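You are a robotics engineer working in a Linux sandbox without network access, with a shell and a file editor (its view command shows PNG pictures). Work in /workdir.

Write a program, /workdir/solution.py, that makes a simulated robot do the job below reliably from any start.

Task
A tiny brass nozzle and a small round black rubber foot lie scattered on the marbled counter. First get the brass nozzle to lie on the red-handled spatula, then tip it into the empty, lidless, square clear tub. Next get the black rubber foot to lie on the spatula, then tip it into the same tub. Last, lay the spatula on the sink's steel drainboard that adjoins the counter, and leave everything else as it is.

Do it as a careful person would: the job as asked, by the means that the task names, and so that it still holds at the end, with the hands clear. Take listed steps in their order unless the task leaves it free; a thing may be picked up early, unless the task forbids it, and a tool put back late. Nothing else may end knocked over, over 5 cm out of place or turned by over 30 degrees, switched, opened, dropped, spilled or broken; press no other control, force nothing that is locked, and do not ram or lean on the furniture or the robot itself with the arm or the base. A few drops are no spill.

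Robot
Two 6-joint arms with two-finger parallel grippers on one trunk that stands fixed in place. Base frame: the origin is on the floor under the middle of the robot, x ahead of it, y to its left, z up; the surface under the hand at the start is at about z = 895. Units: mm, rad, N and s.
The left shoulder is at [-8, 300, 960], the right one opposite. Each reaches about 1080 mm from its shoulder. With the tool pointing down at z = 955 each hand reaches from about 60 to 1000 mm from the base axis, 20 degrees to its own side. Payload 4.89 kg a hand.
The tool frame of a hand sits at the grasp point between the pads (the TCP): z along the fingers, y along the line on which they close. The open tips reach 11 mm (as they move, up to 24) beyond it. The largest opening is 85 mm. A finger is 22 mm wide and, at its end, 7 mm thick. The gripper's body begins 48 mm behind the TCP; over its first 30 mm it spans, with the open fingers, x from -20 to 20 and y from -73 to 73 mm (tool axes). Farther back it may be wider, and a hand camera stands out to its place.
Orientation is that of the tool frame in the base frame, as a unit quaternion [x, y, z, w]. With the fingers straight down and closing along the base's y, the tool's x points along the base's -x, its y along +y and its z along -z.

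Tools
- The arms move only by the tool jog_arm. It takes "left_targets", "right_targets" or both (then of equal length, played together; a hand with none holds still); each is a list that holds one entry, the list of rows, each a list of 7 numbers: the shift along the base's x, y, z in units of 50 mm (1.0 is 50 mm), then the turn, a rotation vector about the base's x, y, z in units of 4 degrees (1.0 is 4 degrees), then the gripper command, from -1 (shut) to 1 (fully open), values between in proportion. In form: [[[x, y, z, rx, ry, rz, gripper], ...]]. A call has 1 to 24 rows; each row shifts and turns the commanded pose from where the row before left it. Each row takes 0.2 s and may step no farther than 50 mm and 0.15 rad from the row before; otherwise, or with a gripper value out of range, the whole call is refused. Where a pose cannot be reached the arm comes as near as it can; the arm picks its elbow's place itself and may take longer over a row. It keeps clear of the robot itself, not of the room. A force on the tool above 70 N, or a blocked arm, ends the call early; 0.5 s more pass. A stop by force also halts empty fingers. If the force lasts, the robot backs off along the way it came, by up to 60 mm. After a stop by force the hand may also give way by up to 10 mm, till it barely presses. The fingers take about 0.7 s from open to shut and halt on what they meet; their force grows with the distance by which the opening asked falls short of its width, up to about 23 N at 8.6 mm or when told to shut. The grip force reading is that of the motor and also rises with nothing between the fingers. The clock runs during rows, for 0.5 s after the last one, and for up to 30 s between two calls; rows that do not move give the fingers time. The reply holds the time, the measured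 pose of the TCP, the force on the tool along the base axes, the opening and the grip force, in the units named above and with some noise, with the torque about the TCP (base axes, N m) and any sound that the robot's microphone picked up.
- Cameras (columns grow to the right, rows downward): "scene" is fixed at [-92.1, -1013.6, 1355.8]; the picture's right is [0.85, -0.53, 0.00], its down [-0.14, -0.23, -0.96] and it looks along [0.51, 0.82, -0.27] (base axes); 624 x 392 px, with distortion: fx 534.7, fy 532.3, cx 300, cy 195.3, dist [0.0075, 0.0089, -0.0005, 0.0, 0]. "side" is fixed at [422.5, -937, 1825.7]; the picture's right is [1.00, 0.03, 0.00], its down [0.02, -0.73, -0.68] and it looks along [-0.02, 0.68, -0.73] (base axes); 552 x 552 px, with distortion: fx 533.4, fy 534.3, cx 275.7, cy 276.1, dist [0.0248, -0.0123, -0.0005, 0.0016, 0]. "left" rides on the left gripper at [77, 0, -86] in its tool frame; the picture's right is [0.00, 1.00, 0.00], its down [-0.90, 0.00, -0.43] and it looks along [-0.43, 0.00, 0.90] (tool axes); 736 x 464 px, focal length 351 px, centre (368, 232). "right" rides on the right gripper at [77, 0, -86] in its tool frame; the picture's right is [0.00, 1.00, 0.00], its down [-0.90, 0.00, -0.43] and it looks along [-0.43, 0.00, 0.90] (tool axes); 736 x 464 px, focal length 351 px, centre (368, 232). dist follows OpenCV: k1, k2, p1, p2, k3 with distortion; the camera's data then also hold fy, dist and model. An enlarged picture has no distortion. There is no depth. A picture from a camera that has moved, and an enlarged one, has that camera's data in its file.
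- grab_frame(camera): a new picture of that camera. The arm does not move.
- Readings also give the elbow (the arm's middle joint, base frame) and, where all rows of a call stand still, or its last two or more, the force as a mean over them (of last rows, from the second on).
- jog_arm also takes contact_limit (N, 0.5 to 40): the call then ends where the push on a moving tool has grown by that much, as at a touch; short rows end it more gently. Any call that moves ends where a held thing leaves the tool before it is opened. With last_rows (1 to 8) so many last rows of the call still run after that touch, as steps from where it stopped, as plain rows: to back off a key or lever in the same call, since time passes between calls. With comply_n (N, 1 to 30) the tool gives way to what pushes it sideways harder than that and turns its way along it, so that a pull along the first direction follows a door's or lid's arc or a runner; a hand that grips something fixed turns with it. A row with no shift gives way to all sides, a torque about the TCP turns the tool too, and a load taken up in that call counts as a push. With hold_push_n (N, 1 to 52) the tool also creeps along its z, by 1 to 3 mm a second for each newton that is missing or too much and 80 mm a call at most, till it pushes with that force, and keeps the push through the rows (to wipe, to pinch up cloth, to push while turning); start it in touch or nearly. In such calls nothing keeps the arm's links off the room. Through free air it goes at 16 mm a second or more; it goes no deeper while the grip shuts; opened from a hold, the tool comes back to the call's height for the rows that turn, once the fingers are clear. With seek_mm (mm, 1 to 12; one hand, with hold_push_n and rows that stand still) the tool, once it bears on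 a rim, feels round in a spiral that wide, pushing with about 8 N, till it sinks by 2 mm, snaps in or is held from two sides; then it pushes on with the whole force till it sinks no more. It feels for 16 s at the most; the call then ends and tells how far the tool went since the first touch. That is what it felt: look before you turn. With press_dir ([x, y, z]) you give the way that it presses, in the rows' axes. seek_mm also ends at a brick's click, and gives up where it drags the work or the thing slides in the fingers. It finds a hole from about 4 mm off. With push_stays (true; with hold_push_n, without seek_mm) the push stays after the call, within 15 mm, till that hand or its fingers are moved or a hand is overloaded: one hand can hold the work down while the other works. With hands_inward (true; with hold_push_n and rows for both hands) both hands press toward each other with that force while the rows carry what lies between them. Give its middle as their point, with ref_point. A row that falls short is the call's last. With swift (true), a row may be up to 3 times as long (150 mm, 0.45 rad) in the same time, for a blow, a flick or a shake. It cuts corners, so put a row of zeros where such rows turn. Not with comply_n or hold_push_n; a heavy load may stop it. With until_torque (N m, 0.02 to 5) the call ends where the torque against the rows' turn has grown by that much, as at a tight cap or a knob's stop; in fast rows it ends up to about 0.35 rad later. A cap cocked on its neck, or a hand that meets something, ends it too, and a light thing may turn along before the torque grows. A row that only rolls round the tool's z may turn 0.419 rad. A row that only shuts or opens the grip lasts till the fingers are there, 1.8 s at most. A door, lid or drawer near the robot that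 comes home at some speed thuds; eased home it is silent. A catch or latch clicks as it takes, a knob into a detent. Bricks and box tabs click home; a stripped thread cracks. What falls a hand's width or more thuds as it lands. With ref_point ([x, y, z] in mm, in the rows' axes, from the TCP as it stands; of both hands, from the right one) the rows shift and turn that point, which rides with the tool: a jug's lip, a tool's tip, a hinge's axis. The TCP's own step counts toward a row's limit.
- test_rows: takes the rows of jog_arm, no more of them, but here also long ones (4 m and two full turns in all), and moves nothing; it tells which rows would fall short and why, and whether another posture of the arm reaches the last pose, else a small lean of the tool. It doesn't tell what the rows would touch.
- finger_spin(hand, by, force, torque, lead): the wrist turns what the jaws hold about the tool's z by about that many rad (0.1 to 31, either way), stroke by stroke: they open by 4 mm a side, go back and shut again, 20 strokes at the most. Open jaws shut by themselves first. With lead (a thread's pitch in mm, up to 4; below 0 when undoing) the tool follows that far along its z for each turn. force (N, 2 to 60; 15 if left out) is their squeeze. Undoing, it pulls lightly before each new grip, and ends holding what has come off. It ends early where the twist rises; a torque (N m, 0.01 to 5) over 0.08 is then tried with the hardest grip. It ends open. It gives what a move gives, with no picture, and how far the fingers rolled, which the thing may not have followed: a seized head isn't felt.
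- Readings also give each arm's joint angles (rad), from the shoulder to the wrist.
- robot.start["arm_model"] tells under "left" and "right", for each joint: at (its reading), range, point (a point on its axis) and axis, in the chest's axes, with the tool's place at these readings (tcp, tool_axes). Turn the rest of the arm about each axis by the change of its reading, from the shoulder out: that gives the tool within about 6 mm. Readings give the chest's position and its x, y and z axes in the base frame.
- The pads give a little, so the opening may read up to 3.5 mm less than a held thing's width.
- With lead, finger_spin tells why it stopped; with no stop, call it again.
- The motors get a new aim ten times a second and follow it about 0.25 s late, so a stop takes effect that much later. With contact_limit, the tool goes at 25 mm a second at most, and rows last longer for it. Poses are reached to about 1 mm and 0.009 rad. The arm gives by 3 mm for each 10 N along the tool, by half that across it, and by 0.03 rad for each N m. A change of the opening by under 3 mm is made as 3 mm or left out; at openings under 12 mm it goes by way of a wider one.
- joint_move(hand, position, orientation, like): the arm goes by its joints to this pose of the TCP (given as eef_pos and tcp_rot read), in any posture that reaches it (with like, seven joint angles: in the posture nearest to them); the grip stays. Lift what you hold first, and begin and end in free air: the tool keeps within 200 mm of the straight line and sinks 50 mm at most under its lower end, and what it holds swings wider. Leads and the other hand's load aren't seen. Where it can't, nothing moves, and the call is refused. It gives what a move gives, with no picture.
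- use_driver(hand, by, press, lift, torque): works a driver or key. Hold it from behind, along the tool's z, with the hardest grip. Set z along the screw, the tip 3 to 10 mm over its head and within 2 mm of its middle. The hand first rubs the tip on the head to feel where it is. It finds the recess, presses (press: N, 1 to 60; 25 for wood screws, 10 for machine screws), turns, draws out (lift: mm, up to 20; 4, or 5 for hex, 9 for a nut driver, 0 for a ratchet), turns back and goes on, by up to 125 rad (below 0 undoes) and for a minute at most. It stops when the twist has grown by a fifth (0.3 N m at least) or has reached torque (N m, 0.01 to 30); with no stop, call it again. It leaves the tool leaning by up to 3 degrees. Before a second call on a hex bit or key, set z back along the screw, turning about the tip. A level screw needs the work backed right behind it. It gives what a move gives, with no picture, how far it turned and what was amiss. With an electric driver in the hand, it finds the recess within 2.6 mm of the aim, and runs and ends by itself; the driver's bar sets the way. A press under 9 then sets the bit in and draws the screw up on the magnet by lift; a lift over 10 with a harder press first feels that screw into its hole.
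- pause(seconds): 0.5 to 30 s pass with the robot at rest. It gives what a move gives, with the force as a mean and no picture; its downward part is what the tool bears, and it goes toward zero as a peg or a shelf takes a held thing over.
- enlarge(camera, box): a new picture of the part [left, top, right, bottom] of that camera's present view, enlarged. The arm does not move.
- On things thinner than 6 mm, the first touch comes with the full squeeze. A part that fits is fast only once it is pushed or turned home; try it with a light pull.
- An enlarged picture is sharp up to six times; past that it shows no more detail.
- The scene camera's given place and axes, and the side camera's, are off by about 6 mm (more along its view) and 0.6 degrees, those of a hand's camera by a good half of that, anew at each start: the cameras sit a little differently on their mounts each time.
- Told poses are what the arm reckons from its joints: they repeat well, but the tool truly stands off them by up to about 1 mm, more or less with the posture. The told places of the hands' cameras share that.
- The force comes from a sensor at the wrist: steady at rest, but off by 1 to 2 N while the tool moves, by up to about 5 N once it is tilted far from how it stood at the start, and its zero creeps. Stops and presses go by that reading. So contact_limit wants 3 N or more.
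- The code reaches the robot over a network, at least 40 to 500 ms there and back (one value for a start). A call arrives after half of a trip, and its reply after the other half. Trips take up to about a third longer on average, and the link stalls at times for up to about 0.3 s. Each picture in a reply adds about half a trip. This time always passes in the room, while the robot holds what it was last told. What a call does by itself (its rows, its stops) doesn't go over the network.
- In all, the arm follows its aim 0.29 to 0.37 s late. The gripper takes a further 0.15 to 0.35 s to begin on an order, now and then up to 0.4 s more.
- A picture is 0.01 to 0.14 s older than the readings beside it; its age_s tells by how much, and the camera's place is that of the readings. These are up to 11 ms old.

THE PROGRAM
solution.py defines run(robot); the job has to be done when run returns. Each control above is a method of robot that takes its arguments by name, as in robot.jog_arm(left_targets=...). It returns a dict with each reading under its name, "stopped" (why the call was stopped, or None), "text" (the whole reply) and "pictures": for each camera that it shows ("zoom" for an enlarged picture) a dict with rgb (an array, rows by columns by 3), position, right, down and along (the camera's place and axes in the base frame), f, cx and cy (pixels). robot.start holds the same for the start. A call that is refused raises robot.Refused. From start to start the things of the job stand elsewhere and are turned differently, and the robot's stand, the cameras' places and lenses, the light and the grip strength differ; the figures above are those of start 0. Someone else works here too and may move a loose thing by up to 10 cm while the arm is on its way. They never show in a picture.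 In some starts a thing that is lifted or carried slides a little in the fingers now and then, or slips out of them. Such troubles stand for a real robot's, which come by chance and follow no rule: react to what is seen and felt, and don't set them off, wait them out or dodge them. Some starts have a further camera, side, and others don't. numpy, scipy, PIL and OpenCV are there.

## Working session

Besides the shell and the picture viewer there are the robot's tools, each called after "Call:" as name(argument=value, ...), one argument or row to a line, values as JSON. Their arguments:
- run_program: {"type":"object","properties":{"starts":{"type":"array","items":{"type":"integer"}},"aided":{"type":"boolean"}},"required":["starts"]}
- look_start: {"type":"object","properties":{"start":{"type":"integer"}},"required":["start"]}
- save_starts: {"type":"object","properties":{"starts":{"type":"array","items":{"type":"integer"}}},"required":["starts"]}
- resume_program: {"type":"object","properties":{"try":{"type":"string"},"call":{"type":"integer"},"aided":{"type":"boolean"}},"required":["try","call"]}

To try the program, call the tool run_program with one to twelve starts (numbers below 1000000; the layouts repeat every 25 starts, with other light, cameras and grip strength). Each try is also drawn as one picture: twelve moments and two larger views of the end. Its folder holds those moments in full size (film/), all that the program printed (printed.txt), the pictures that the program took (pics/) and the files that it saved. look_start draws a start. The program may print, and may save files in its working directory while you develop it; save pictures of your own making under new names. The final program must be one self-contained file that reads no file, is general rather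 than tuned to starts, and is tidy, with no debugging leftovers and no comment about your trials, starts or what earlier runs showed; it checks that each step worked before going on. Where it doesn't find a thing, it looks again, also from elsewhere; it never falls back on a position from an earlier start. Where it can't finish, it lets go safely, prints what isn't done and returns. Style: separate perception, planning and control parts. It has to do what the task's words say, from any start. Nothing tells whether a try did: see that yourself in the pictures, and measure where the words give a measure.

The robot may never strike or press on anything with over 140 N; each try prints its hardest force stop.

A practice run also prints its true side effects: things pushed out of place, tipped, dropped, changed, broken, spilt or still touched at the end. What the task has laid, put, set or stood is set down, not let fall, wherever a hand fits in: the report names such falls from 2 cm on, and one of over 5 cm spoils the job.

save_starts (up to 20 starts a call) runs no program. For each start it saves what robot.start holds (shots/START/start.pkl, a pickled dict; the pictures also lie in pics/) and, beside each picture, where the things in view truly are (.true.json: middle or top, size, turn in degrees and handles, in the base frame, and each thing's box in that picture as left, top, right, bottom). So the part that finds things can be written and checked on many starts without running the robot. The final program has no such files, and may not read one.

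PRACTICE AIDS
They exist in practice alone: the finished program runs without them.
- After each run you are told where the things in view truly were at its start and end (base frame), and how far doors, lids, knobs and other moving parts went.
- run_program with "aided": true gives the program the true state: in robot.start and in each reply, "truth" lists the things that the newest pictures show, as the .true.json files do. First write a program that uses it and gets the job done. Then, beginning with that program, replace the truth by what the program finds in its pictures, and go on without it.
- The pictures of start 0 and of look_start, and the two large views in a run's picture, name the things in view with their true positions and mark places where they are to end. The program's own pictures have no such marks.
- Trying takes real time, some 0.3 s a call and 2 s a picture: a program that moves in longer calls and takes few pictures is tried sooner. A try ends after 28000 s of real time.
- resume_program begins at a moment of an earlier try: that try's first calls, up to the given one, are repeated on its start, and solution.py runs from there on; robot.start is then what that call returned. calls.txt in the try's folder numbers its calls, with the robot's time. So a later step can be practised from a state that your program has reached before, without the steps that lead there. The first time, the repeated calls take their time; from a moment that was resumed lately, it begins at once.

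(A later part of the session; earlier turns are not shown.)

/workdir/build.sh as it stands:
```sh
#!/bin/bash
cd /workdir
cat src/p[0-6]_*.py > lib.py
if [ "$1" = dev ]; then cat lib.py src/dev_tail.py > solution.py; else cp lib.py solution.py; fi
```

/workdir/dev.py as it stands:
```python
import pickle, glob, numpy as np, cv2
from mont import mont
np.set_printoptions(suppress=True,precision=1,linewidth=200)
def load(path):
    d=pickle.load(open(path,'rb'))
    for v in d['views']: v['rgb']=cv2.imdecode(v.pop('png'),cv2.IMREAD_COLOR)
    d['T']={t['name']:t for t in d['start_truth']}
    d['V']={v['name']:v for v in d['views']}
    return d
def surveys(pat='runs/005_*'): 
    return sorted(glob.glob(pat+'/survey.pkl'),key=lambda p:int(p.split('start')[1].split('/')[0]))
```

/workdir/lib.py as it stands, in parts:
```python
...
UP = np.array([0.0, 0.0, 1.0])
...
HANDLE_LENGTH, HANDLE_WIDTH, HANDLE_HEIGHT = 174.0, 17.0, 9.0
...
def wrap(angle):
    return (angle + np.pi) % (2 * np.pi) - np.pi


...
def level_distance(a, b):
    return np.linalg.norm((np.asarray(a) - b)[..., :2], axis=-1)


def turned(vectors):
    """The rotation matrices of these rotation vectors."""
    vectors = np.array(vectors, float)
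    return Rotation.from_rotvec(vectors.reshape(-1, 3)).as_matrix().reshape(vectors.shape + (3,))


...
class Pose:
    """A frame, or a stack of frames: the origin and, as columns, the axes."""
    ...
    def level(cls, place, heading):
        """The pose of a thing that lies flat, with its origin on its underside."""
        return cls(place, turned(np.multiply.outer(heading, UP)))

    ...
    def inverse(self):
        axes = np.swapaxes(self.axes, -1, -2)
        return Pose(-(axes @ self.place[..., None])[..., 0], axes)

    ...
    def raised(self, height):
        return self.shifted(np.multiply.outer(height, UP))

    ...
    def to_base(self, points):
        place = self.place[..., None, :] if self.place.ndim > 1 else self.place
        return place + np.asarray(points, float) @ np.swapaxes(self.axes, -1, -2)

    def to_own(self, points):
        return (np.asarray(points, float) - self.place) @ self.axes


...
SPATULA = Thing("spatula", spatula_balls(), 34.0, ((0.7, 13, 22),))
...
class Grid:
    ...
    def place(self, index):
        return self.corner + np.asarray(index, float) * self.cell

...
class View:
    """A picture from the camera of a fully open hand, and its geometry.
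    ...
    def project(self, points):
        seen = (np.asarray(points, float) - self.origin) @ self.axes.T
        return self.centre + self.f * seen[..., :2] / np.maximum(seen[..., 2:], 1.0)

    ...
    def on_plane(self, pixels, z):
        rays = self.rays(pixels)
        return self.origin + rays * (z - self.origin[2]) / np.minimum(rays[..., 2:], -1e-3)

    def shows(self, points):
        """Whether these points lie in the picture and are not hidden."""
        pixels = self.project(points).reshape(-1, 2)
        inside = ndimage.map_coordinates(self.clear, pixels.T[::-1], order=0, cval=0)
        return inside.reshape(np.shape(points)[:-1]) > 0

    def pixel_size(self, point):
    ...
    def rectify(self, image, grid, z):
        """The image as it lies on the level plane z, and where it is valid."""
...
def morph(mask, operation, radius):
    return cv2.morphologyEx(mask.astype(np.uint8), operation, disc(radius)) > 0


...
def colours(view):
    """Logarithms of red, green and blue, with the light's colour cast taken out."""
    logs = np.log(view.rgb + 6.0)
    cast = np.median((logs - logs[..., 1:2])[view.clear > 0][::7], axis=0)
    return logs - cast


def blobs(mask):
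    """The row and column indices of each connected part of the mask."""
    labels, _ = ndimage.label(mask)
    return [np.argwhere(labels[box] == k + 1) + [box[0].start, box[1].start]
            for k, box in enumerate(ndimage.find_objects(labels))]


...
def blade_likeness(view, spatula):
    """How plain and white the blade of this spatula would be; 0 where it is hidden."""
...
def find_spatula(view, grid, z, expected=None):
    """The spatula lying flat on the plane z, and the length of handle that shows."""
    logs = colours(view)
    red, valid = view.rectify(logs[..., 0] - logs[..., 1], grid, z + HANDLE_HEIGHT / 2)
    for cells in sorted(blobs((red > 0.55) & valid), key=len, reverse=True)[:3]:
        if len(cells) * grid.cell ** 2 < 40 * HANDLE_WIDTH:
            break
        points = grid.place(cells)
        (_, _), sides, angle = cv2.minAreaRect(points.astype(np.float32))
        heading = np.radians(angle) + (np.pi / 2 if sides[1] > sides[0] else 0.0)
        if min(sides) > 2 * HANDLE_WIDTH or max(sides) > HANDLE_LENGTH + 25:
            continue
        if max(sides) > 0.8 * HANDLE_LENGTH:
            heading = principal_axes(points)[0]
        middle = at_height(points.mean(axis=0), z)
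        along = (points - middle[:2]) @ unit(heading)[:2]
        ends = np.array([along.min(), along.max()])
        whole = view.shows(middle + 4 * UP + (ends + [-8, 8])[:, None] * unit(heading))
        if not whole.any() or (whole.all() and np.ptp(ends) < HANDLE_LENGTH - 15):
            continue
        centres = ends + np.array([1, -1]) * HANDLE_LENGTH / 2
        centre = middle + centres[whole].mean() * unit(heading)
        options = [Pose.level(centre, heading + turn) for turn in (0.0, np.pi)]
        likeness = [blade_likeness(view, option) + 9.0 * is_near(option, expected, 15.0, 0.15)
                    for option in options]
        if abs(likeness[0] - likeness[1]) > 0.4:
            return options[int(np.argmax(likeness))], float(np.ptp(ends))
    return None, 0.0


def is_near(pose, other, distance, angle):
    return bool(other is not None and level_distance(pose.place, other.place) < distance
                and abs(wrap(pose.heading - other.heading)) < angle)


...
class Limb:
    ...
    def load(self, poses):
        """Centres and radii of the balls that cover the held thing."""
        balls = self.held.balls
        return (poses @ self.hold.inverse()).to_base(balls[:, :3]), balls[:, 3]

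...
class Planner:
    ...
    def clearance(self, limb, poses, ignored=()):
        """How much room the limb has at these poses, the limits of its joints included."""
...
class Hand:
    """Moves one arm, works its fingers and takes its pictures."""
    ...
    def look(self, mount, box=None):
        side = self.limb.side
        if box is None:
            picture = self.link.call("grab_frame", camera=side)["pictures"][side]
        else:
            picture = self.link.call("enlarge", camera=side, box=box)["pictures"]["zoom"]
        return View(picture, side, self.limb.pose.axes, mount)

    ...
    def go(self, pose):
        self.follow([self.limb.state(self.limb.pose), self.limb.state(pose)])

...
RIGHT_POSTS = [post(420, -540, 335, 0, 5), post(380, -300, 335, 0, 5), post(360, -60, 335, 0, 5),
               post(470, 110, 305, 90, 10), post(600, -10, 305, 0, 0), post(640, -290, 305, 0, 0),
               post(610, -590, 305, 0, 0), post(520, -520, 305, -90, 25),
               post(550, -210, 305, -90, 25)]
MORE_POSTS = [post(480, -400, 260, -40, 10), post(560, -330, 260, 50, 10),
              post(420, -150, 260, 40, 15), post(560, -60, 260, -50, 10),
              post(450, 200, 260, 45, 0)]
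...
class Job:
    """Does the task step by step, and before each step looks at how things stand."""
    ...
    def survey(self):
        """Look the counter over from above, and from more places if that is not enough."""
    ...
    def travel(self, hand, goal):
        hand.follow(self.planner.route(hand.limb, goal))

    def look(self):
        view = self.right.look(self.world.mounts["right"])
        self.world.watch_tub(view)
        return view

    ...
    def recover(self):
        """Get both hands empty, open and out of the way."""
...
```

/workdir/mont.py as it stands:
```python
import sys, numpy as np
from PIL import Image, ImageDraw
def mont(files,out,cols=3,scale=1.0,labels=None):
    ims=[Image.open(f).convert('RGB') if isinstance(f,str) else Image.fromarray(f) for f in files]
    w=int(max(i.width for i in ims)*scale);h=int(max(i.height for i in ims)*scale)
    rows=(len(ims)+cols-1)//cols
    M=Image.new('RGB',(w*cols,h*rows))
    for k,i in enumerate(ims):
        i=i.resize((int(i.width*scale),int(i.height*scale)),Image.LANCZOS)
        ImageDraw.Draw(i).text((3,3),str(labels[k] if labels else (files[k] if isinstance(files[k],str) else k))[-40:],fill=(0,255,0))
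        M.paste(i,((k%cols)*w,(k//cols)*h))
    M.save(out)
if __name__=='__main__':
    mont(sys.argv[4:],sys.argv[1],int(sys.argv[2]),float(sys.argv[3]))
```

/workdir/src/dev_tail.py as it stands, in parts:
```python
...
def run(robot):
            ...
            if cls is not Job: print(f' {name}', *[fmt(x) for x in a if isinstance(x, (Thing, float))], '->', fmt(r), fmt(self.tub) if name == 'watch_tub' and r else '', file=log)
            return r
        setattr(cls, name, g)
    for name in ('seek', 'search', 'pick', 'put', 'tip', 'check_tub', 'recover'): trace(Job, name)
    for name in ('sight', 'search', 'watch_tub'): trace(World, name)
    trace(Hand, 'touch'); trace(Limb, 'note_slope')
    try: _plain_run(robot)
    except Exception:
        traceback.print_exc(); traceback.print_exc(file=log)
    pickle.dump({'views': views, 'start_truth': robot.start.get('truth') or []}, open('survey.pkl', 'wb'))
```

```bash
cd /workdir && cat > src/dev_drop.py <<'E'

# ---- development only: let go of the spatula at a chosen moment ----
_logged_run = run
def run(robot):
    import os
    rng = np.random.default_rng(int(abs(sum(robot.start['right_eef_pos'])) * 10) + DROP_SEED)
    kind = DROP_KINDS[int(rng.integers(len(DROP_KINDS)))]
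    print('DROP', kind)
    state = {'done': False, 'job': None, 'phase': ''}
    init, play = Job.__init__, Hand._play
    def new_init(self, robot): init(self, robot); state['job'] = self
    Job.__init__ = new_init
    def phase(cls, name):
        f = getattr(cls, name)
        def g(self, *a, **k):
            state['phase'] = name
            return f(self, *a, **k)
        setattr(cls, name, g)
    phase(Hand, 'sweep'); phase(Planner, 'tipping'); phase(Planner, 'drainboard_spot'); phase(Planner, 'free_spot')
    if kind == 'rim': Job.advance = lambda self, part: True
    def dropping(self, poses, **limits):
        limb = self.limb
        if not state['done'] and limb.held is SPATULA:
            w = state['job'].world; n = len(poses.place); k = None
            com = (poses @ limb.hold.inverse()).to_base([[60., 0, 0]])[:, 0]
            if kind == 'approach' and state['phase'] == 'tipping': k = max(n - int(rng.integers(0, 5)), 1)
            if kind == 'mid' and state['phase'] == 'sweep': k = int(rng.integers(3, n))
            if kind == 'rim' and state['phase'] == 'drainboard_spot':
                k = int(np.abs(com[:, 1] - w.counter.left - rng.uniform(-10, 100)).argmin()) + 1
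            if k:
                state['done'] = True
                play(self, poses[:k], **limits)
                self.asked_opening = 30.0; play(self, limb.pose[None])
                self.asked_opening = 0.0
                try: play(self, limb.pose[None])
                finally:
                    if DROP_LOOK:
                        job = state['job']; job.recover(); here = limb.pose.place
                        for pose in sorted(RIGHT_POSTS + MORE_POSTS, key=lambda p: level_distance(p.place, here))[:7]:
                            if job.planner.clearance(limb, pose) >= 0:
                                self.go(limb.pose.raised(max(1200 - limb.pose.place[2], 0))); job.travel(self, pose); job.look()
                        raise KeyError('looked')
        return play(self, poses, **limits)
    Hand._play = dropping
    _logged_run(robot)
E
cat > drop.sh <<'E'
#!/bin/bash
# drop.sh "kinds" look seed
cd /workdir; ./build.sh dev
(echo "DROP_KINDS = '$1'.split(); DROP_LOOK = $2; DROP_SEED = $3"; cat src/dev_drop.py) >> solution.py
E
chmod +x drop.sh; cp lib.py tmp/good_v1.py; sed -i 's/traceback.print_exc(); traceback.print_exc(file=log)/print(traceback.format_exc()[-300:] if "looked" not in traceback.format_exc()[-20:] else ""); traceback.print_exc(file=log)/' src/dev_tail.py; ./drop.sh "approach mid mid rim" True 0; python3 -c "import solution"
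```

```text
(no output)
```

Call:
run_program(
  starts=[0,1,3,5,6,9,10,14,15,17,20,23],
  aided=true,
)

```text
start 0: the program ran to its end; ended at 120 s after 61 calls; force stops 0; side effects: none; picture: runs/013_start0/film.png
truly, at the start (base frame, mm): spray jet middle [497.0, 74.0, 906.0], turned -58.0 degrees; rubber spatula middle [392.0, -169.0, 899.0], turned 22.0 degrees; small clear tub middle [465.0, -527.0, 957.0], turned -31.0 degrees; rubber foot middle [685.0, -119.0, 902.0], turned -106.0 degrees; clean side drainboard top [530.0, 442.0, 872.0], turned 180.0 degrees
truly, at the end (base frame, mm): spray jet middle [497.0, 74.0, 906.0], turned -58.0 degrees; rubber spatula middle [463.0, -65.0, 899.0], turned -30.0 degrees; small clear tub middle [465.0, -527.0, 957.0], turned -31.0 degrees; rubber foot middle [685.0, -119.0, 902.0], turned -106.0 degrees; clean side drainboard top [530.0, 442.0, 872.0], turned 180.0 degrees
truly, parts that move: capped wall faucet cold handle turns from 0 (shut) to 90 (open) degrees: 0 at the start, 0 to 0 on the way, 0 at the end; capped wall faucet hot handle turns from 0 (shut) to 90 (open) degrees: 0 at the start, 0 to 0 on the way, 0 at the end
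DROP rim

start 1: the program ran to its end; ended at 137 s after 82 calls; force stops 0; side effects: none; picture: runs/013_start1/film.png
truly, at the start (base frame, mm): spray jet middle [450.0, -222.0, 906.0], turned 102.0 degrees; rubber spatula middle [391.0, -479.0, 899.0], turned 99.0 degrees; small clear tub middle [596.0, -407.0, 957.0], turned -140.0 degrees; rubber foot middle [618.0, -214.0, 902.0], turned 29.0 degrees; clean side drainboard top [530.0, 392.0, 872.0], turned -180.0 degrees; capped wall faucet cold handle middle [794.0, -387.0, 1305.0], turned to 0.0 degrees (shut 0.0, open 90.0); capped wall faucet hot handle middle [794.0, -153.0, 1305.0], turned to 0.0 degrees (shut 0.0, open 90.0)
truly, at the end (base frame, mm): spray jet middle [635.0, -370.0, 911.0], turned -64.0 degrees; rubber spatula middle [593.0, -458.0, 991.0], turned 55.0 degrees; small clear tub middle [596.0, -407.0, 957.0], turned -140.0 degrees; rubber foot middle [618.0, -214.0, 902.0], turned 29.0 degrees; clean side drainboard top [530.0, 392.0, 872.0], turned -180.0 degrees; capped wall faucet cold handle middle [794.0, -387.0, 1305.0], turned to 0.0 degrees (shut 0.0, open 90.0); capped wall faucet hot handle middle [794.0, -153.0, 1305.0], turned to 0.0 degrees (shut 0.0, open 90.0)
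truly, parts that move: capped wall faucet cold handle turns from 0 (shut) to 90 (open) degrees: 0 at the start, 0 to 0 on the way, 0 at the end; capped wall faucet hot handle turns from 0 (shut) to 90 (open) degrees: 0 at the start, 0 to 0 on the way, 0 at the end
DROP mid

start 3: the program ran to its end; ended at 167 s after 80 calls; force stops 0; side effects: none; picture: runs/013_start3/film.png
truly, at the start (base frame, mm): spray jet middle [453.0, -30.0, 906.0], turned -133.0 degrees; rubber spatula middle [650.0, -239.0, 899.0], turned -29.0 degrees; small clear tub middle [478.0, -459.0, 957.0], turned -51.0 degrees; rubber foot middle [536.0, 45.0, 902.0], turned -53.0 degrees; clean side drainboard top [530.0, 442.0, 872.0], turned -180.0 degrees; capped wall faucet cold handle middle [794.0, -337.0, 1305.0], turned to 0.0 degrees (shut 0.0, open 90.0); capped wall faucet hot handle middle [794.0, -103.0, 1305.0], turned to 0.0 degrees (shut 0.0, open 90.0)
truly, at the end (base frame, mm): spray jet middle [461.0, -496.0, 907.0], turned -73.0 degrees; rubber spatula middle [479.0, -418.0, 989.0], turned -67.0 degrees; small clear tub middle [479.0, -460.0, 957.0], turned -51.0 degrees; rubber foot middle [536.0, 45.0, 902.0], turned -53.0 degrees; clean side drainboard top [530.0, 442.0, 872.0], turned -180.0 degrees; capped wall faucet cold handle middle [794.0, -337.0, 1305.0], turned to 0.0 degrees (shut 0.0, open 90.0)
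truly, parts that move: capped wall faucet cold handle turns from 0 (shut) to 90 (open) degrees: 0 at the start, 0 to 0 on the way, 0 at the end; capped wall faucet hot handle turns from 0 (shut) to 90 (open) degrees: 0 at the start, 0 to 0 on the way, 0 at the end
DROP mid
Looking again: there is no clear way for the right hand.
Looking again: there is no clear way for the right hand.
Looking again: there is no clear way for the right hand.
Looking again: there is no clear way for the right hand.
Looking again: there is no clear way for the right hand.
Looking again: there is no clear way for the right hand.
Looking again: there is no clear way for the right hand.
Not done (there is no clear way for the right hand): tip the brass nozzle into the tub; tip the rubber foot into the tub; lay the spatula on the drainboard.

start 5: the program ran to its end; ended at 849 s after 417 calls; force stops 0; side effects: small clear tub was pushed out of place; rubber spatula is still touched; picture: runs/013_start5/film.png
truly, at the start (base frame, mm): spray jet middle [433.0, -145.0, 906.0], turned 55.0 degrees; rubber spatula middle [319.0, -139.0, 899.0], turned 86.0 degrees; small clear tub middle [586.0, -431.0, 957.0], turned -163.0 degrees; rubber foot middle [466.0, 44.0, 902.0], turned 86.0 degrees; clean side drainboard top [530.0, 442.0, 872.0], turned -180.0 degrees; capped wall faucet cold handle middle [794.0, -337.0, 1305.0], turned to 0.0 degrees (shut 0.0, open 90.0); capped wall faucet hot handle middle [794.0, -103.0, 1305.0], turned to 0.0 degrees (shut 0.0, open 90.0)
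truly, at the end (base frame, mm): spray jet middle [548.0, -390.0, 910.0], turned -71.0 degrees; rubber spatula middle [564.0, -354.0, 998.0], turned -62.0 degrees; small clear tub middle [585.0, -393.0, 968.0], turned -139.0 degrees; rubber foot middle [466.0, 44.0, 902.0], turned 86.0 degrees; clean side drainboard top [530.0, 442.0, 872.0], turned -180.0 degrees; capped wall faucet cold handle middle [794.0, -337.0, 1305.0], turned to 0.0 degrees (shut 0.0, open 90.0); capped wall faucet hot handle middle [794.0, -103.0, 1305.0], turned to 0.0 degrees (shut 0.0, open 90.0)
truly, parts that move: capped wall faucet cold handle turns from 0 (shut) to 90 (open) degrees: 0 at the start, 0 to 0 on the way, 0 at the end; capped wall faucet hot handle turns from 0 (shut) to 90 (open) degrees: 0 at the start, 0 to 0 on the way, 0 at the end
DROP mid
Looking again: stopped in row 3 (right hand): the held thing left the tool; the commanded pose is now the measured one.
Looking again: the spatula can't be made out.
Looking again: the spatula can't be made out.
Looking again: the spatula can't be made out.
Looking again: the spatula can't be made out.
Looking again: the spatula can't be made out.
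Looking again: the spatula can't be made out.
Looking again: the spatula can't be made out.
Not done (the spatula can't be made out): tip the rubber foot into the tub; lay the spatula on the drainboard.

start 6: the program ran to its end; ended at 125 s after 76 calls; force stops 0; side effects: none; picture: runs/013_start6/film.png
truly, at the start (base frame, mm): spray jet middle [445.0, -14.0, 906.0], turned -161.0 degrees; rubber spatula middle [329.0, -162.0, 899.0], turned -12.0 degrees; small clear tub middle [695.0, -447.0, 957.0], turned -43.0 degrees; rubber foot middle [544.0, -125.0, 902.0], turned -151.0 degrees; clean side drainboard top [530.0, 442.0, 872.0], turned -180.0 degrees; capped wall faucet cold handle middle [794.0, -337.0, 1305.0], turned to 0.0 degrees (shut 0.0, open 90.0); capped wall faucet hot handle middle [794.0, -103.0, 1305.0], turned to 0.0 degrees (shut 0.0, open 90.0)
truly, at the end (base frame, mm): spray jet middle [263.0, -18.0, 903.0], turned -119.0 degrees; rubber spatula middle [557.0, -293.0, 899.0], turned -42.0 degrees; small clear tub middle [695.0, -447.0, 957.0], turned -43.0 degrees; rubber foot middle [544.0, -125.0, 902.0], turned -151.0 degrees; clean side drainboard top [530.0, 442.0, 872.0], turned -180.0 degrees; capped wall faucet hot handle middle [794.0, -103.0, 1305.0], turned to 0.0 degrees (shut 0.0, open 90.0); capped wall faucet cold handle middle [794.0, -337.0, 1305.0], turned to 0.0 degrees (shut 0.0, open 90.0)
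truly, parts that move: capped wall faucet cold handle turns from 0 (shut) to 90 (open) degrees: 0 at the start, 0 to 0 on the way, 0 at the end; capped wall faucet hot handle turns from 0 (shut) to 90 (open) degrees: 0 at the start, 0 to 0 on the way, 0 at the end
DROP approach

start 9: the program ran to its end; ended at 141 s after 80 calls; force stops 0; side effects: none; picture: runs/013_start9/film.png
truly, at the start (base frame, mm): spray jet middle [329.0, -171.0, 906.0], turned -91.0 degrees; rubber spatula middle [438.0, -100.0, 899.0], turned -3.0 degrees; small clear tub middle [570.0, -320.0, 957.0], turned 45.0 degrees; rubber foot middle [596.0, 7.0, 902.0], turned -127.0 degrees; clean side drainboard top [530.0, 442.0, 872.0], turned 180.0 degrees; capped wall faucet cold handle middle [794.0, -337.0, 1305.0], turned to 0.0 degrees (shut 0.0, open 90.0); capped wall faucet hot handle middle [794.0, -104.0, 1305.0], turned to 0.0 degrees (shut 0.0, open 90.0)
truly, at the end (base frame, mm): spray jet middle [604.0, -297.0, 910.0], turned -171.0 degrees; rubber spatula middle [545.0, -293.0, 998.0], turned -45.0 degrees; small clear tub middle [570.0, -320.0, 957.0], turned 45.0 degrees; rubber foot middle [596.0, 7.0, 902.0], turned -127.0 degrees; clean side drainboard top [530.0, 442.0, 872.0], turned 180.0 degrees; capped wall faucet hot handle middle [794.0, -104.0, 1305.0], turned to 0.0 degrees (shut 0.0, open 90.0); capped wall faucet cold handle middle [794.0, -337.0, 1305.0], turned to 0.0 degrees (shut 0.0, open 90.0)
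truly, parts that move: capped wall faucet cold handle turns from 0 (shut) to 90 (open) degrees: 0 at the start, 0 to 0 on the way, 0 at the end; capped wall faucet hot handle turns from 0 (shut) to 90 (open) degrees: 0 at the start, 0 to 0 on the way, 0 at the end
DROP mid

start 10: the program ran to its end; ended at 133 s after 63 calls; force stops 0; side effects: none; picture: runs/013_start10/film.png
truly, at the start (base frame, mm): spray jet middle [503.0, -234.0, 906.0], turned -103.0 degrees; rubber spatula middle [374.0, -265.0, 899.0], turned 60.0 degrees; small clear tub middle [708.0, -331.0, 957.0], turned 156.0 degrees; rubber foot middle [705.0, -190.0, 902.0], turned 34.0 degrees; clean side drainboard top [530.0, 392.0, 872.0], turned 180.0 degrees; capped wall faucet hot handle middle [794.0, -154.0, 1305.0], turned to 0.0 degrees (shut 0.0, open 90.0); capped wall faucet cold handle middle [794.0, -387.0, 1305.0], turned to 0.0 degrees (shut 0.0, open 90.0)
truly, at the end (base frame, mm): spray jet middle [503.0, -234.0, 906.0], turned -103.0 degrees; rubber spatula middle [476.0, -43.0, 899.0], turned 0.0 degrees; small clear tub middle [708.0, -331.0, 957.0], turned 156.0 degrees; rubber foot middle [705.0, -190.0, 902.0], turned 34.0 degrees; clean side drainboard top [530.0, 392.0, 872.0], turned 180.0 degrees
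truly, parts that move: capped wall faucet hot handle turns from 0 (shut) to 90 (open) degrees: 0 at the start, 0 to 0 on the way, 0 at the end; capped wall faucet cold handle turns from 0 (shut) to 90 (open) degrees: 0 at the start, 0 to 0 on the way, 0 at the end
DROP rim

start 14: the program ran to its end; ended at 107 s after 58 calls; force stops 0; side effects: none; picture: runs/013_start14/film.png
truly, at the start (base frame, mm): spray jet middle [510.0, -175.0, 906.0], turned -141.0 degrees; rubber spatula middle [364.0, -354.0, 899.0], turned -68.0 degrees; small clear tub middle [647.0, -483.0, 957.0], turned 29.0 degrees; rubber foot middle [671.0, 43.0, 902.0], turned 49.0 degrees; clean side drainboard top [530.0, 442.0, 872.0], turned -180.0 degrees; capped wall faucet cold handle middle [794.0, -337.0, 1305.0], turned to 0.0 degrees (shut 0.0, open 90.0); capped wall faucet hot handle middle [794.0, -103.0, 1305.0], turned to 0.0 degrees (shut 0.0, open 90.0)
truly, at the end (base frame, mm): spray jet middle [510.0, -175.0, 906.0], turned -141.0 degrees; rubber spatula middle [494.0, 93.0, 899.0], turned -8.0 degrees; small clear tub middle [647.0, -483.0, 957.0], turned 29.0 degrees; rubber foot middle [671.0, 43.0, 902.0], turned 49.0 degrees; clean side drainboard top [530.0, 442.0, 872.0], turned -180.0 degrees; capped wall faucet hot handle middle [794.0, -103.0, 1305.0], turned to 0.0 degrees (shut 0.0, open 90.0); capped wall faucet cold handle middle [794.0, -337.0, 1305.0], turned to 0.0 degrees (shut 0.0, open 90.0)
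truly, parts that move: capped wall faucet cold handle turns from 0 (shut) to 90 (open) degrees: 0 at the start, 0 to 0 on the way, 0 at the end; capped wall faucet hot handle turns from 0 (shut) to 90 (open) degrees: 0 at the start, 0 to 0 on the way, 0 at the end
DROP rim

start 15: the program ran to its end; ended at 139 s after 83 calls; force stops 0; side effects: none; picture: runs/013_start15/film.png
truly, at the start (base frame, mm): spray jet middle [469.0, -116.0, 906.0], turned -145.0 degrees; rubber spatula middle [447.0, -280.0, 899.0], turned 1.0 degrees; small clear tub middle [490.0, -524.0, 957.0], turned -12.0 degrees; rubber foot middle [570.0, -183.0, 902.0], turned 172.0 degrees; clean side drainboard top [530.0, 442.0, 872.0], turned -180.0 degrees; capped wall faucet cold handle middle [794.0, -337.0, 1305.0], turned to 0.0 degrees (shut 0.0, open 90.0); capped wall faucet hot handle middle [794.0, -103.0, 1305.0], turned to 0.0 degrees (shut 0.0, open 90.0)
truly, at the end (base frame, mm): spray jet middle [541.0, -510.0, 907.0], turned 64.0 degrees; rubber spatula middle [467.0, -490.0, 985.0], turned -43.0 degrees; small clear tub middle [489.0, -523.0, 957.0], turned -12.0 degrees; rubber foot middle [570.0, -183.0, 902.0], turned 172.0 degrees; clean side drainboard top [530.0, 442.0, 872.0], turned -180.0 degrees; capped wall faucet hot handle middle [794.0, -103.0, 1305.0], turned to 0.0 degrees (shut 0.0, open 90.0); capped wall faucet cold handle middle [794.0, -337.0, 1305.0], turned to 0.0 degrees (shut 0.0, open 90.0)
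truly, parts that move: capped wall faucet cold handle turns from 0 (shut) to 90 (open) degrees: 0 at the start, 0 to 0 on the way, 0 at the end; capped wall faucet hot handle turns from 0 (shut) to 90 (open) degrees: 0 at the start, 0 to 0 on the way, 0 at the end
DROP approach
Looking again: the brass nozzle is not where it was.

start 17: the program ran to its end; ended at 164 s after 82 calls; force stops 0; side effects: none; picture: runs/013_start17/film.png
truly, at the start (base frame, mm): spray jet middle [277.0, 13.0, 906.0], turned -87.0 degrees; rubber spatula middle [419.0, -326.0, 899.0], turned 152.0 degrees; small clear tub middle [707.0, -324.0, 957.0], turned -7.0 degrees; rubber foot middle [396.0, -126.0, 902.0], turned 101.0 degrees; clean side drainboard top [530.0, 392.0, 872.0], turned -180.0 degrees; capped wall faucet cold handle middle [794.0, -387.0, 1305.0], turned to 0.0 degrees (shut 0.0, open 90.0); capped wall faucet hot handle middle [794.0, -153.0, 1305.0], turned to 0.0 degrees (shut 0.0, open 90.0)
truly, at the end (base frame, mm): spray jet middle [742.0, -328.0, 907.0], turned 80.0 degrees; rubber spatula middle [687.0, -355.0, 997.0], turned 67.0 degrees; small clear tub middle [707.0, -322.0, 957.0], turned -7.0 degrees; rubber foot middle [396.0, -126.0, 902.0], turned 101.0 degrees; clean side drainboard top [530.0, 392.0, 872.0], turned -180.0 degrees; lidded storage box lid middle [530.0, -860.0, 1057.0], turned -160.0 degrees; capped wall faucet cold handle middle [794.0, -387.0, 1305.0], turned to 0.0 degrees (shut 0.0, open 90.0); lidded storage box middle [530.0, -860.0, 972.0], turned -160.0 degrees; malt powder can middle [592.0, -838.0, 954.0], turned -160.0 degrees; cocoa pack middle [490.0, -875.0, 949.0], turned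 -160.0 degrees
truly, parts that move: capped wall faucet cold handle turns from 0 (shut) to 90 (open) degrees: 0 at the start, 0 to 0 on the way, 0 at the end; capped wall faucet hot handle turns from 0 (shut) to 90 (open) degrees: 0 at the start, 0 to 0 on the way, 0 at the end
DROP mid

start 20: the program ran to its end; ended at 112 s after 65 calls; force stops 0; side effects: none; picture: runs/013_start20/film.png
truly, at the start (base frame, mm): spray jet middle [363.0, -89.0, 906.0], turned -9.0 degrees; rubber spatula middle [517.0, 22.0, 899.0], turned 175.0 degrees; small clear tub middle [691.0, -342.0, 957.0], turned -165.0 degrees; rubber foot middle [548.0, -210.0, 902.0], turned -25.0 degrees; clean side drainboard top [530.0, 392.0, 872.0], turned 180.0 degrees; capped wall faucet cold handle middle [794.0, -387.0, 1305.0], turned to 0.0 degrees (shut 0.0, open 90.0); capped wall faucet hot handle middle [794.0, -154.0, 1305.0], turned to 0.0 degrees (shut 0.0, open 90.0)
truly, at the end (base frame, mm): spray jet middle [363.0, -89.0, 906.0], turned -9.0 degrees; rubber spatula middle [549.0, 49.0, 899.0], turned -179.0 degrees; small clear tub middle [691.0, -342.0, 957.0], turned -165.0 degrees; rubber foot middle [548.0, -210.0, 902.0], turned -25.0 degrees; clean side drainboard top [530.0, 392.0, 872.0], turned 180.0 degrees; capped wall faucet hot handle middle [794.0, -154.0, 1305.0], turned to 0.0 degrees (shut 0.0, open 90.0)
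truly, parts that move: capped wall faucet cold handle turns from 0 (shut) to 90 (open) degrees: 0 at the start, 0 to 0 on the way, 0 at the end; capped wall faucet hot handle turns from 0 (shut) to 90 (open) degrees: 0 at the start, 0 to 0 on the way, 0 at the end
DROP rim
Looking again: the spatula is not where it was.

start 23: the program ran to its end; ended at 167 s after 83 calls; force stops 0; side effects: none; picture: runs/013_start23/film.png
truly, at the start (base frame, mm): spray jet middle [539.0, -254.0, 906.0], turned -129.0 degrees; rubber spatula middle [415.0, -119.0, 899.0], turned 91.0 degrees; small clear tub middle [530.0, -513.0, 957.0], turned 61.0 degrees; rubber foot middle [694.0, 24.0, 902.0], turned 71.0 degrees; clean side drainboard top [530.0, 442.0, 872.0], turned -180.0 degrees; capped wall faucet cold handle middle [794.0, -337.0, 1305.0], turned to 0.0 degrees (shut 0.0, open 90.0)
truly, at the end (base frame, mm): spray jet middle [547.0, -493.0, 907.0], turned 49.0 degrees; rubber spatula middle [349.0, -388.0, 899.0], turned -56.0 degrees; small clear tub middle [530.0, -513.0, 957.0], turned 61.0 degrees; rubber foot middle [694.0, 24.0, 902.0], turned 71.0 degrees; clean side drainboard top [530.0, 442.0, 872.0], turned -180.0 degrees; capped wall faucet cold handle middle [794.0, -337.0, 1305.0], turned to 0.0 degrees (shut 0.0, open 90.0); capped wall faucet hot handle middle [794.0, -103.0, 1305.0], turned to 0.0 degrees (shut 0.0, open 90.0)
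truly, parts that move: capped wall faucet cold handle turns from 0 (shut) to 90 (open) degrees: 0 at the start, 0 to 0 on the way, 0 at the end; capped wall faucet hot handle turns from 0 (shut) to 90 (open) degrees: 0 at the start, 0 to 0 on the way, 0 at the end
DROP mid
```

```bash
cd /workdir && for s in 3 5; do echo == $s; grep -n -m1 -B5 -A14 "SETBACK" runs/013_start$s/log.txt | cut -c1-190; done; python3 - <<'E'
from dev import *
from lib import *
ims=[];labs=[]
for s in (1,9,15,17):
    d=load(f'runs/013_start{s}/survey.pkl')
    for v in d['views'][-7:][:4]:
        ims.append(v['rgb']); labs.append(f"{s}#{v['name']} {v['truth']['S']}")
mont(ims,'tmp/a.png',4,0.52,labs)
E
```

```text
== 3
120-  #74 149.3 jog_ r1 [ 442.4 -331.  1091.9] [-75   7 -22] w30.4 F[-0.3, 0.8, 0.3] M[-0.12, -0.06, 0.0]  | N[ 461 -492  907  -48  103] S[ 478 -418  989  -66   43] T[ 479 -459  957  -51    
121-  #75 150.8 jog_ r1 [ 442.4 -331.1 1092. ] [-75   7 -22] w19.9 F[-0.3, 0.7, 0.5] M[-0.1, -0.03, -0.01]  | N[ 461 -496  907  -73  103] S[ 479 -417  989  -67   43] 
122-recover
123-  #76 156.1 jog_ l17 [ 380.9  519.4 1298.2] [0 0 0] w85.1 F[-0.1, 0.5, -0.1] M[-0.07, -0.01, 0.0]  | N[ 462 -496  907  -73  103] S[ 479 -418  989  -67   43] T[ 479 -460  957  -51    0] 
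124-put g
125: put SETBACK there is no clear way for the right hand
126- recover SETBACK there is no clear way for the right hand
127- tip SETBACK there is no clear way for the right hand
128-recover
129-put g
130- put SETBACK there is no clear way for the right hand
131- recover SETBACK there is no clear way for the right hand
132-recover
133-put g
134- put SETBACK there is no clear way for the right hand
135- recover SETBACK there is no clear way for the right hand
136-recover
137-put g
138- put SETBACK there is no clear way for the right hand
139- recover SETBACK there is no clear way for the right hand
== 5
84-  #54 111.5 jog_ r13 [ 521.2 -317.6 1099.2] [-60  14 -24] w18.0 F[-1.0, -1.2, -2.1] M[0.17, -0.09, -0.06]  | N[ 614 -394  910   66  128] S[ 537 -345 1060  -60   27] 
85-  #55 113.1 jog_ r1 [ 520.9 -317.5 1099.1] [-60  14 -24] w30.0 F[-0.8, -1.5, -1.7] M[0.21, -0.09, -0.06]  | N[ 613 -398  907   51  103] S[ 563 -402  999  -65   49] T[ 587 -434  957 -163  
86-  #56 114.7 jog_ r1 [ 520.9 -317.5 1099.1] [-60  14 -24] w0.0 F[-1.4, -1.4, -1.3] M[0.19, -0.17, -0.1]  | N[ 613 -399  907   52  103] S[ 567 -402  998  -68   49] 
87-recover
88-  #57 115.9 jog_ l16 [ 542.   280.2 1176. ] [-76  -1  30] w85.2 F[1.6, 0.1, -1.9] M[-0.13, 0.2, -0.13] stopped in row 3 (right hand): the held thing left the tool; the commanded pose is n
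89: recover SETBACK stopped in row 3 (right hand): the held thing left the tool; the commanded pose is now the measured one
90- tip SETBACK stopped in row 3 (right hand): the held thing left the tool; the commanded pose is now the measured one
91-recover
92-  #58 119.6 jog_ l14 [ 379.4  519.4 1300.7] [0 0 0] w85.2 F[0.6, -0.5, -0.7] M[0.08, 0.08, 0.0]  |  
93-  #59 121.2 jog_ r1 [ 520.9 -317.4 1099.1] [-60  14 -24] w40.0 F[-1.1, -1.6, -0.3] M[0.14, -0.18, -0.08]  |  
94-  #60 122.3 jog_ r1 [ 528.2 -330.3 1126.9] [-60  14 -24] w40.0 F[-0.8, -1.6, -1.0] M[0.18, -0.11, -0.07]  |  
95-  #61 124.1 jog_ r1 [ 528.3 -330.2 1127.1] [-60  14 -24] w85.2 F[-0.6, -1.7, -1.0] M[0.19, -0.09, -0.05]  |  
96-seek brass nozzle
97-search brass nozzle
98-  #62 127.2 jog_ r11 [ 640.8 -289.4 1199.8] [0 0 0] w85.2 F[-0.2, 0.5, -0.6] M[-0.08, -0.04, 0.01]  |  
99-  #63 127.2 grab r0 [ 640.8 -289.4 1199.8] [0 0 0] w85.2 F M  |  
100- watch_tub -> True [ 587.1 -430.7  895.1] 16.5
101-  #64 131.7 jog_ r15 [ 549.6 -209.9 1200.5] [-90   0 -25] w85.2 F[-1.1, -1.5, -1.1] M[0.21, -0.2, -0.03]  |  
102-  #65 131.7 grab r0 [ 549.6 -209.9 1200.5] [-90   0 -25] w85.2 F M  |  
103- watch_tub -> False 
```

View /workdir/tmp/a.png

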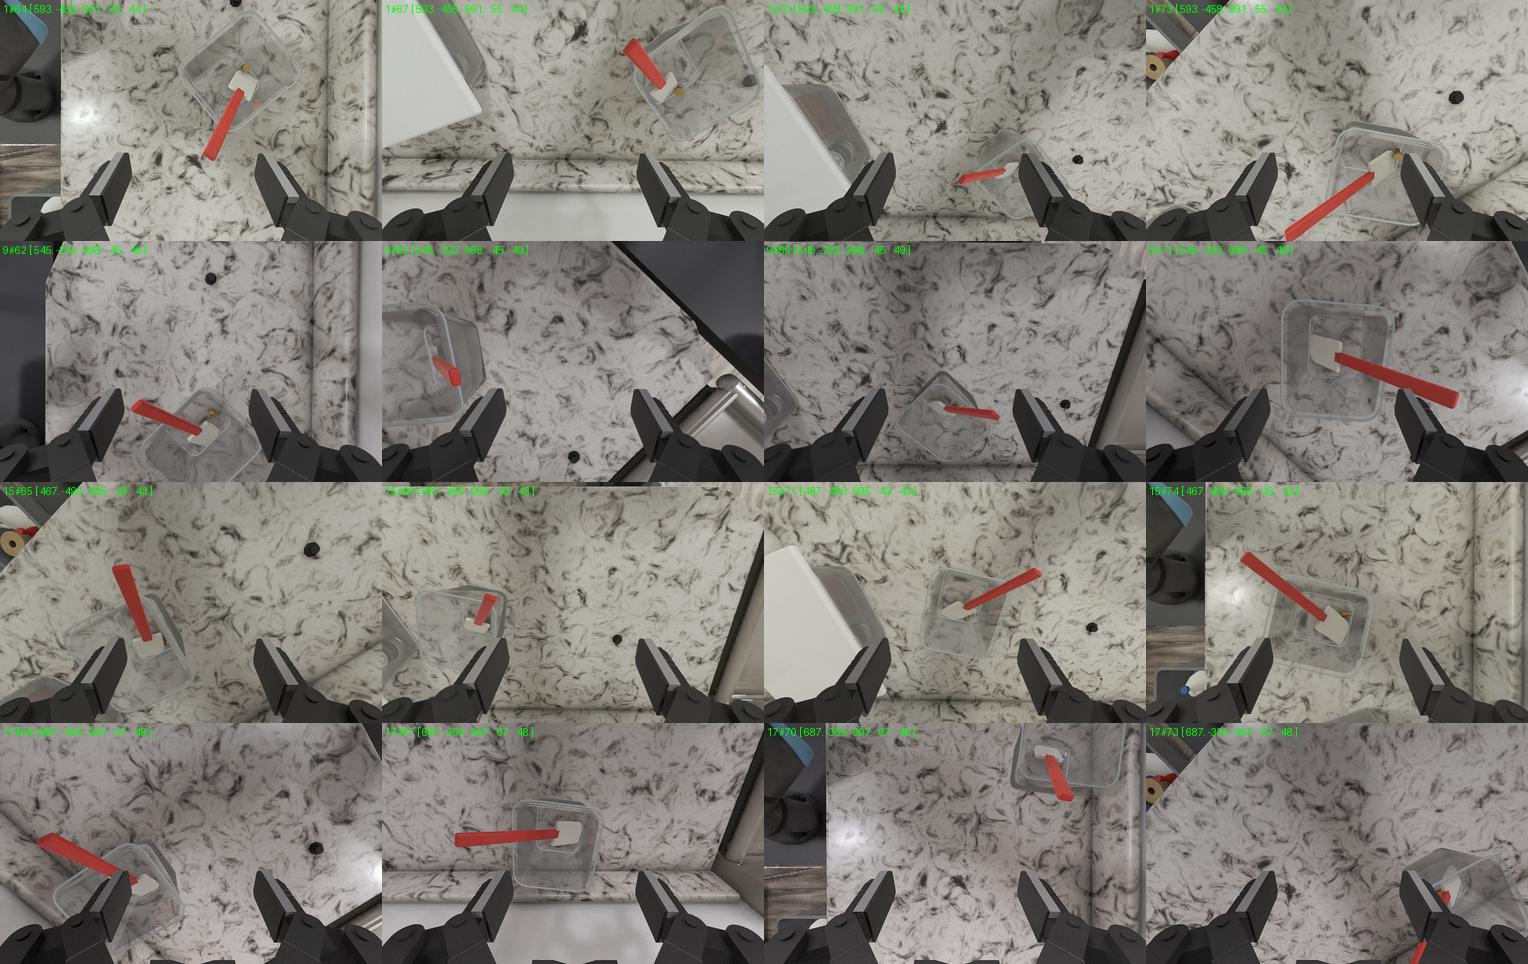

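```bash
cd /workdir && python3 - <<'E'
def sub(p,a,b):
    s=open(p).read(); assert s.count(a)==1,(p,a,s.count(a)); open(p,'w').write(s.replace(a,b))
p='src/p2_find.py'
sub(p,'''def blobs(mask):''','''def redness(view):
    logs = colours(view)
    return logs[..., 0] - logs[..., 1]


def blobs(mask):''')
sub(p,'''    logs = colours(view)
    red, valid = view.rectify(logs[..., 0] - logs[..., 1], grid, z + HANDLE_HEIGHT / 2)
''','''    red, valid = view.rectify(redness(view), grid, z + HANDLE_HEIGHT / 2)
''')
sub(p,'''    logs = colours(view)
    red = morph(logs[..., 0] - logs[..., 1] > 0.35, cv2.MORPH_OPEN, 2)
''','''    red = morph(redness(view) > 0.35, cv2.MORPH_OPEN, 2)
''')
sub(p,'''def is_near(pose, other''','''def red_points(views, z):
    """Points in the space over the plane z that are red in nearly all views that show them."""
    masks = [(redness(view) > 0.55) & (view.clear > 0) for view in views]
    pixels = [3 * np.argwhere(mask[::3, ::3])[:, ::-1] for mask in masks]
    points = np.concatenate([view.on_plane(red, z + height) for view, red in zip(views, pixels)
                             for height in np.arange(-10.0, 250.0, 3.0)])
    votes = sum(view.sample(mask, points).astype(int) for view, mask in zip(views, masks))
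    return points[(votes >= 3) & (votes >= sum(view.shows(points) for view in views) - 1)]


def spatulas_along(points):
    """The spatula's two poses, end for end, if these points make up its whole handle."""
    for reach in (60.0, 30.0, 20.0):
        if len(points) < 200:
            return []
        centre = points.mean(axis=0)
        axis = np.linalg.eigh(np.cov(points.T))[1][:, -1]
        points = points[np.linalg.norm(np.cross(points - centre, axis), axis=1) < reach]
    ends = np.percentile((points - centre) @ axis, [0.2, 99.8])
    if abs(np.ptp(ends) - HANDLE_LENGTH) > 22.0:
        return []
    return [Pose.level(centre + ends.mean() * axis, np.arctan2(way[1], way[0]))
            @ Pose(np.zeros(3), turned([0.0, -np.arcsin(way[2]), 0.0]))
            @ Pose(-HANDLE_HEIGHT / 2 * UP, np.eye(3)) for way in (axis, -axis)]


def shows_handle(view, spatula):
    """Whether the view shows red all along this spatula's handle."""
    handle = spatula.to_base(np.linspace([-70, 0, HANDLE_HEIGHT], [70, 0, HANDLE_HEIGHT], 30))
    shown = handle[view.shows(handle)]
    return len(shown) > 5 and view.sample(redness(view) > 0.35, shown).mean() > 0.7


def is_near(pose, other''')
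sub('src/p1_view.py','''        pixels = self.project(points).reshape(-1, 2)
        inside = ndimage.map_coordinates(self.clear, pixels.T[::-1], order=0, cval=0)
        return inside.reshape(np.shape(points)[:-1]) > 0
''','''        return self.sample(self.clear, points)

    def sample(self, mask, points):
        """Whether these points show where the mask, which is as large as the picture, is set."""
        pixels = self.project(points).reshape(-1, 2)
        inside = ndimage.map_coordinates(mask.astype(np.uint8), pixels.T[::-1], order=0, cval=0)
        return inside.reshape(np.shape(points)[:-1]) > 0
''')
E
./build.sh dev; cat > t_space.py <<'E'
import sys,time
from dev import *
from lib import *
for path in surveys(sys.argv[1]):
    d=load(path); vs=[v for v in d['views'] if v['hand']=='right']
    k=len(vs)
    while k>0 and vs[k-1]['tcp'][0][2]>1140 and len(vs)-k<7: k-=1
    vs=vs[k:]
    if len(vs)<3: continue
    S=vs[-1]['truth']['S']; out=[]
    for n in range(3,len(vs)+1):
        t0=time.time(); views=[View(v,'right',v['tcp'][1],v['mount']) for v in vs[:n]]
        pts=red_points(views,895.); o=spatulas_along(pts)
        if not o: out.append(f'-({len(pts)})'); continue
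        p=min(o,key=lambda p:abs(wrap(p.heading-np.radians(S[3]))))
        out.append(f"{p.to_own(S[:3])-[38.5,0,4.5]} {np.degrees(wrap(p.heading-np.radians(S[3]))):.0f}/{-np.degrees(np.arcsin(p.axes[2,0]))-S[4]:.0f} L{[round(sum(blade_likeness(v,q) for v in views)/n,1) for q in (p,o[0] if o[1] is p else o[1])]}")
    print(path.split('/')[1],S[4],*out[:3],'..',out[-1],round(time.time()-t0,1))
E
python3 t_space.py 'runs/013_*'
```

```text
013_start0 0.0 [-1.6  1.3 -0.2] -0/-1 L[1.2, -1.0] [-0.7  1.  -2.8] -0/0 L[0.9, -1.1] [-1.2  0.9 -3.1] -0/0 L[1.0, -0.9] .. [-0.5  0.9 -3.8] -0/0 L[0.8, -0.9] 0.4
013_start1 44.0 -(6429) -(12080) [-2.7  3.7  1.7] -2/2 L[0.6, -1.3] .. [0.3 3.6 1.6] -2/2 L[0.6, -0.9] 0.3
013_start6 0.0 -(6174) [-1.2  0.8 -5.4] -0/-2 L[1.0, -0.8] [-2.3  1.3 -5. ] 2/4 L[1.0, -1.0] .. [-1.8  1.  -3.9] 0/1 L[1.0, -1.0] 0.3
013_start9 49.0 [-6.3  0.8  4.4] -1/1 L[-0.2, -0.4] [-7.5 -2.2  3.8] 2/1 L[-0.0, -0.8] [-5.5 -3.   4. ] 2/2 L[0.1, -0.6] .. [-3.8 -1.2  2.5] 1/1 L[0.3, -0.4] 0.3
013_start10 0.0 [-1.4  0.5 -5.8] 0/-0 L[1.2, -1.3] [-1.4  0.  -8.5] 0/0 L[1.2, -1.4] [-1.5  0.  -8.3] 0/1 L[1.2, -1.1] .. [-1.1  0.5 -5.2] 0/-0 L[1.2, -1.0] 0.3
013_start14 0.0 -(5186) [ 0.  -0.1 -6.6] 0/-0 L[1.0, -1.6] [ 0.2  0.4 -9.5] -0/-3 L[1.0, -1.3] .. [ 0.  -0.4 -6.7] 0/-0 L[0.7, -1.8] 0.3
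013_start15 43.0 [-4.   0.7  1.9] 0/-2 L[0.4, -1.7] -(23012) -(23012) .. -(22543) 0.3
013_start17 48.0 [ 1.2 30.  10.5] -32/12 L[-0.6, -2.2] [ 1.2 30.  10.5] -32/12 L[-0.4, -1.7] [12.8 17.9  9.7] -19/9 L[-0.8, -0.9] .. [ 2.8 10.8  6.3] -14/7 L[-0.4, -1.0] 0.2
013_start20 0.0 [  0.   -0.6 -16.1] 1/-4 L[0.4, -2.1] [  0.4  -0.1 -13.1] 0/-3 L[0.4, -2.1] [  1.1  -0.2 -10.3] 1/-3 L[0.4, -2.1] .. [ 1.1  0.2 -6. ] 0/-1 L[0.5, -1.9] 0.4
013_start23 0.0 -(7494) [ -0.5  -1.8 -13. ] 1/-5 L[0.5, -1.3] [  2.9  -1.9 -12.3] 1/-4 L[0.4, -1.4] .. [  0.2  -1.9 -12.3] 1/-4 L[0.3, -1.2] 0.3
```

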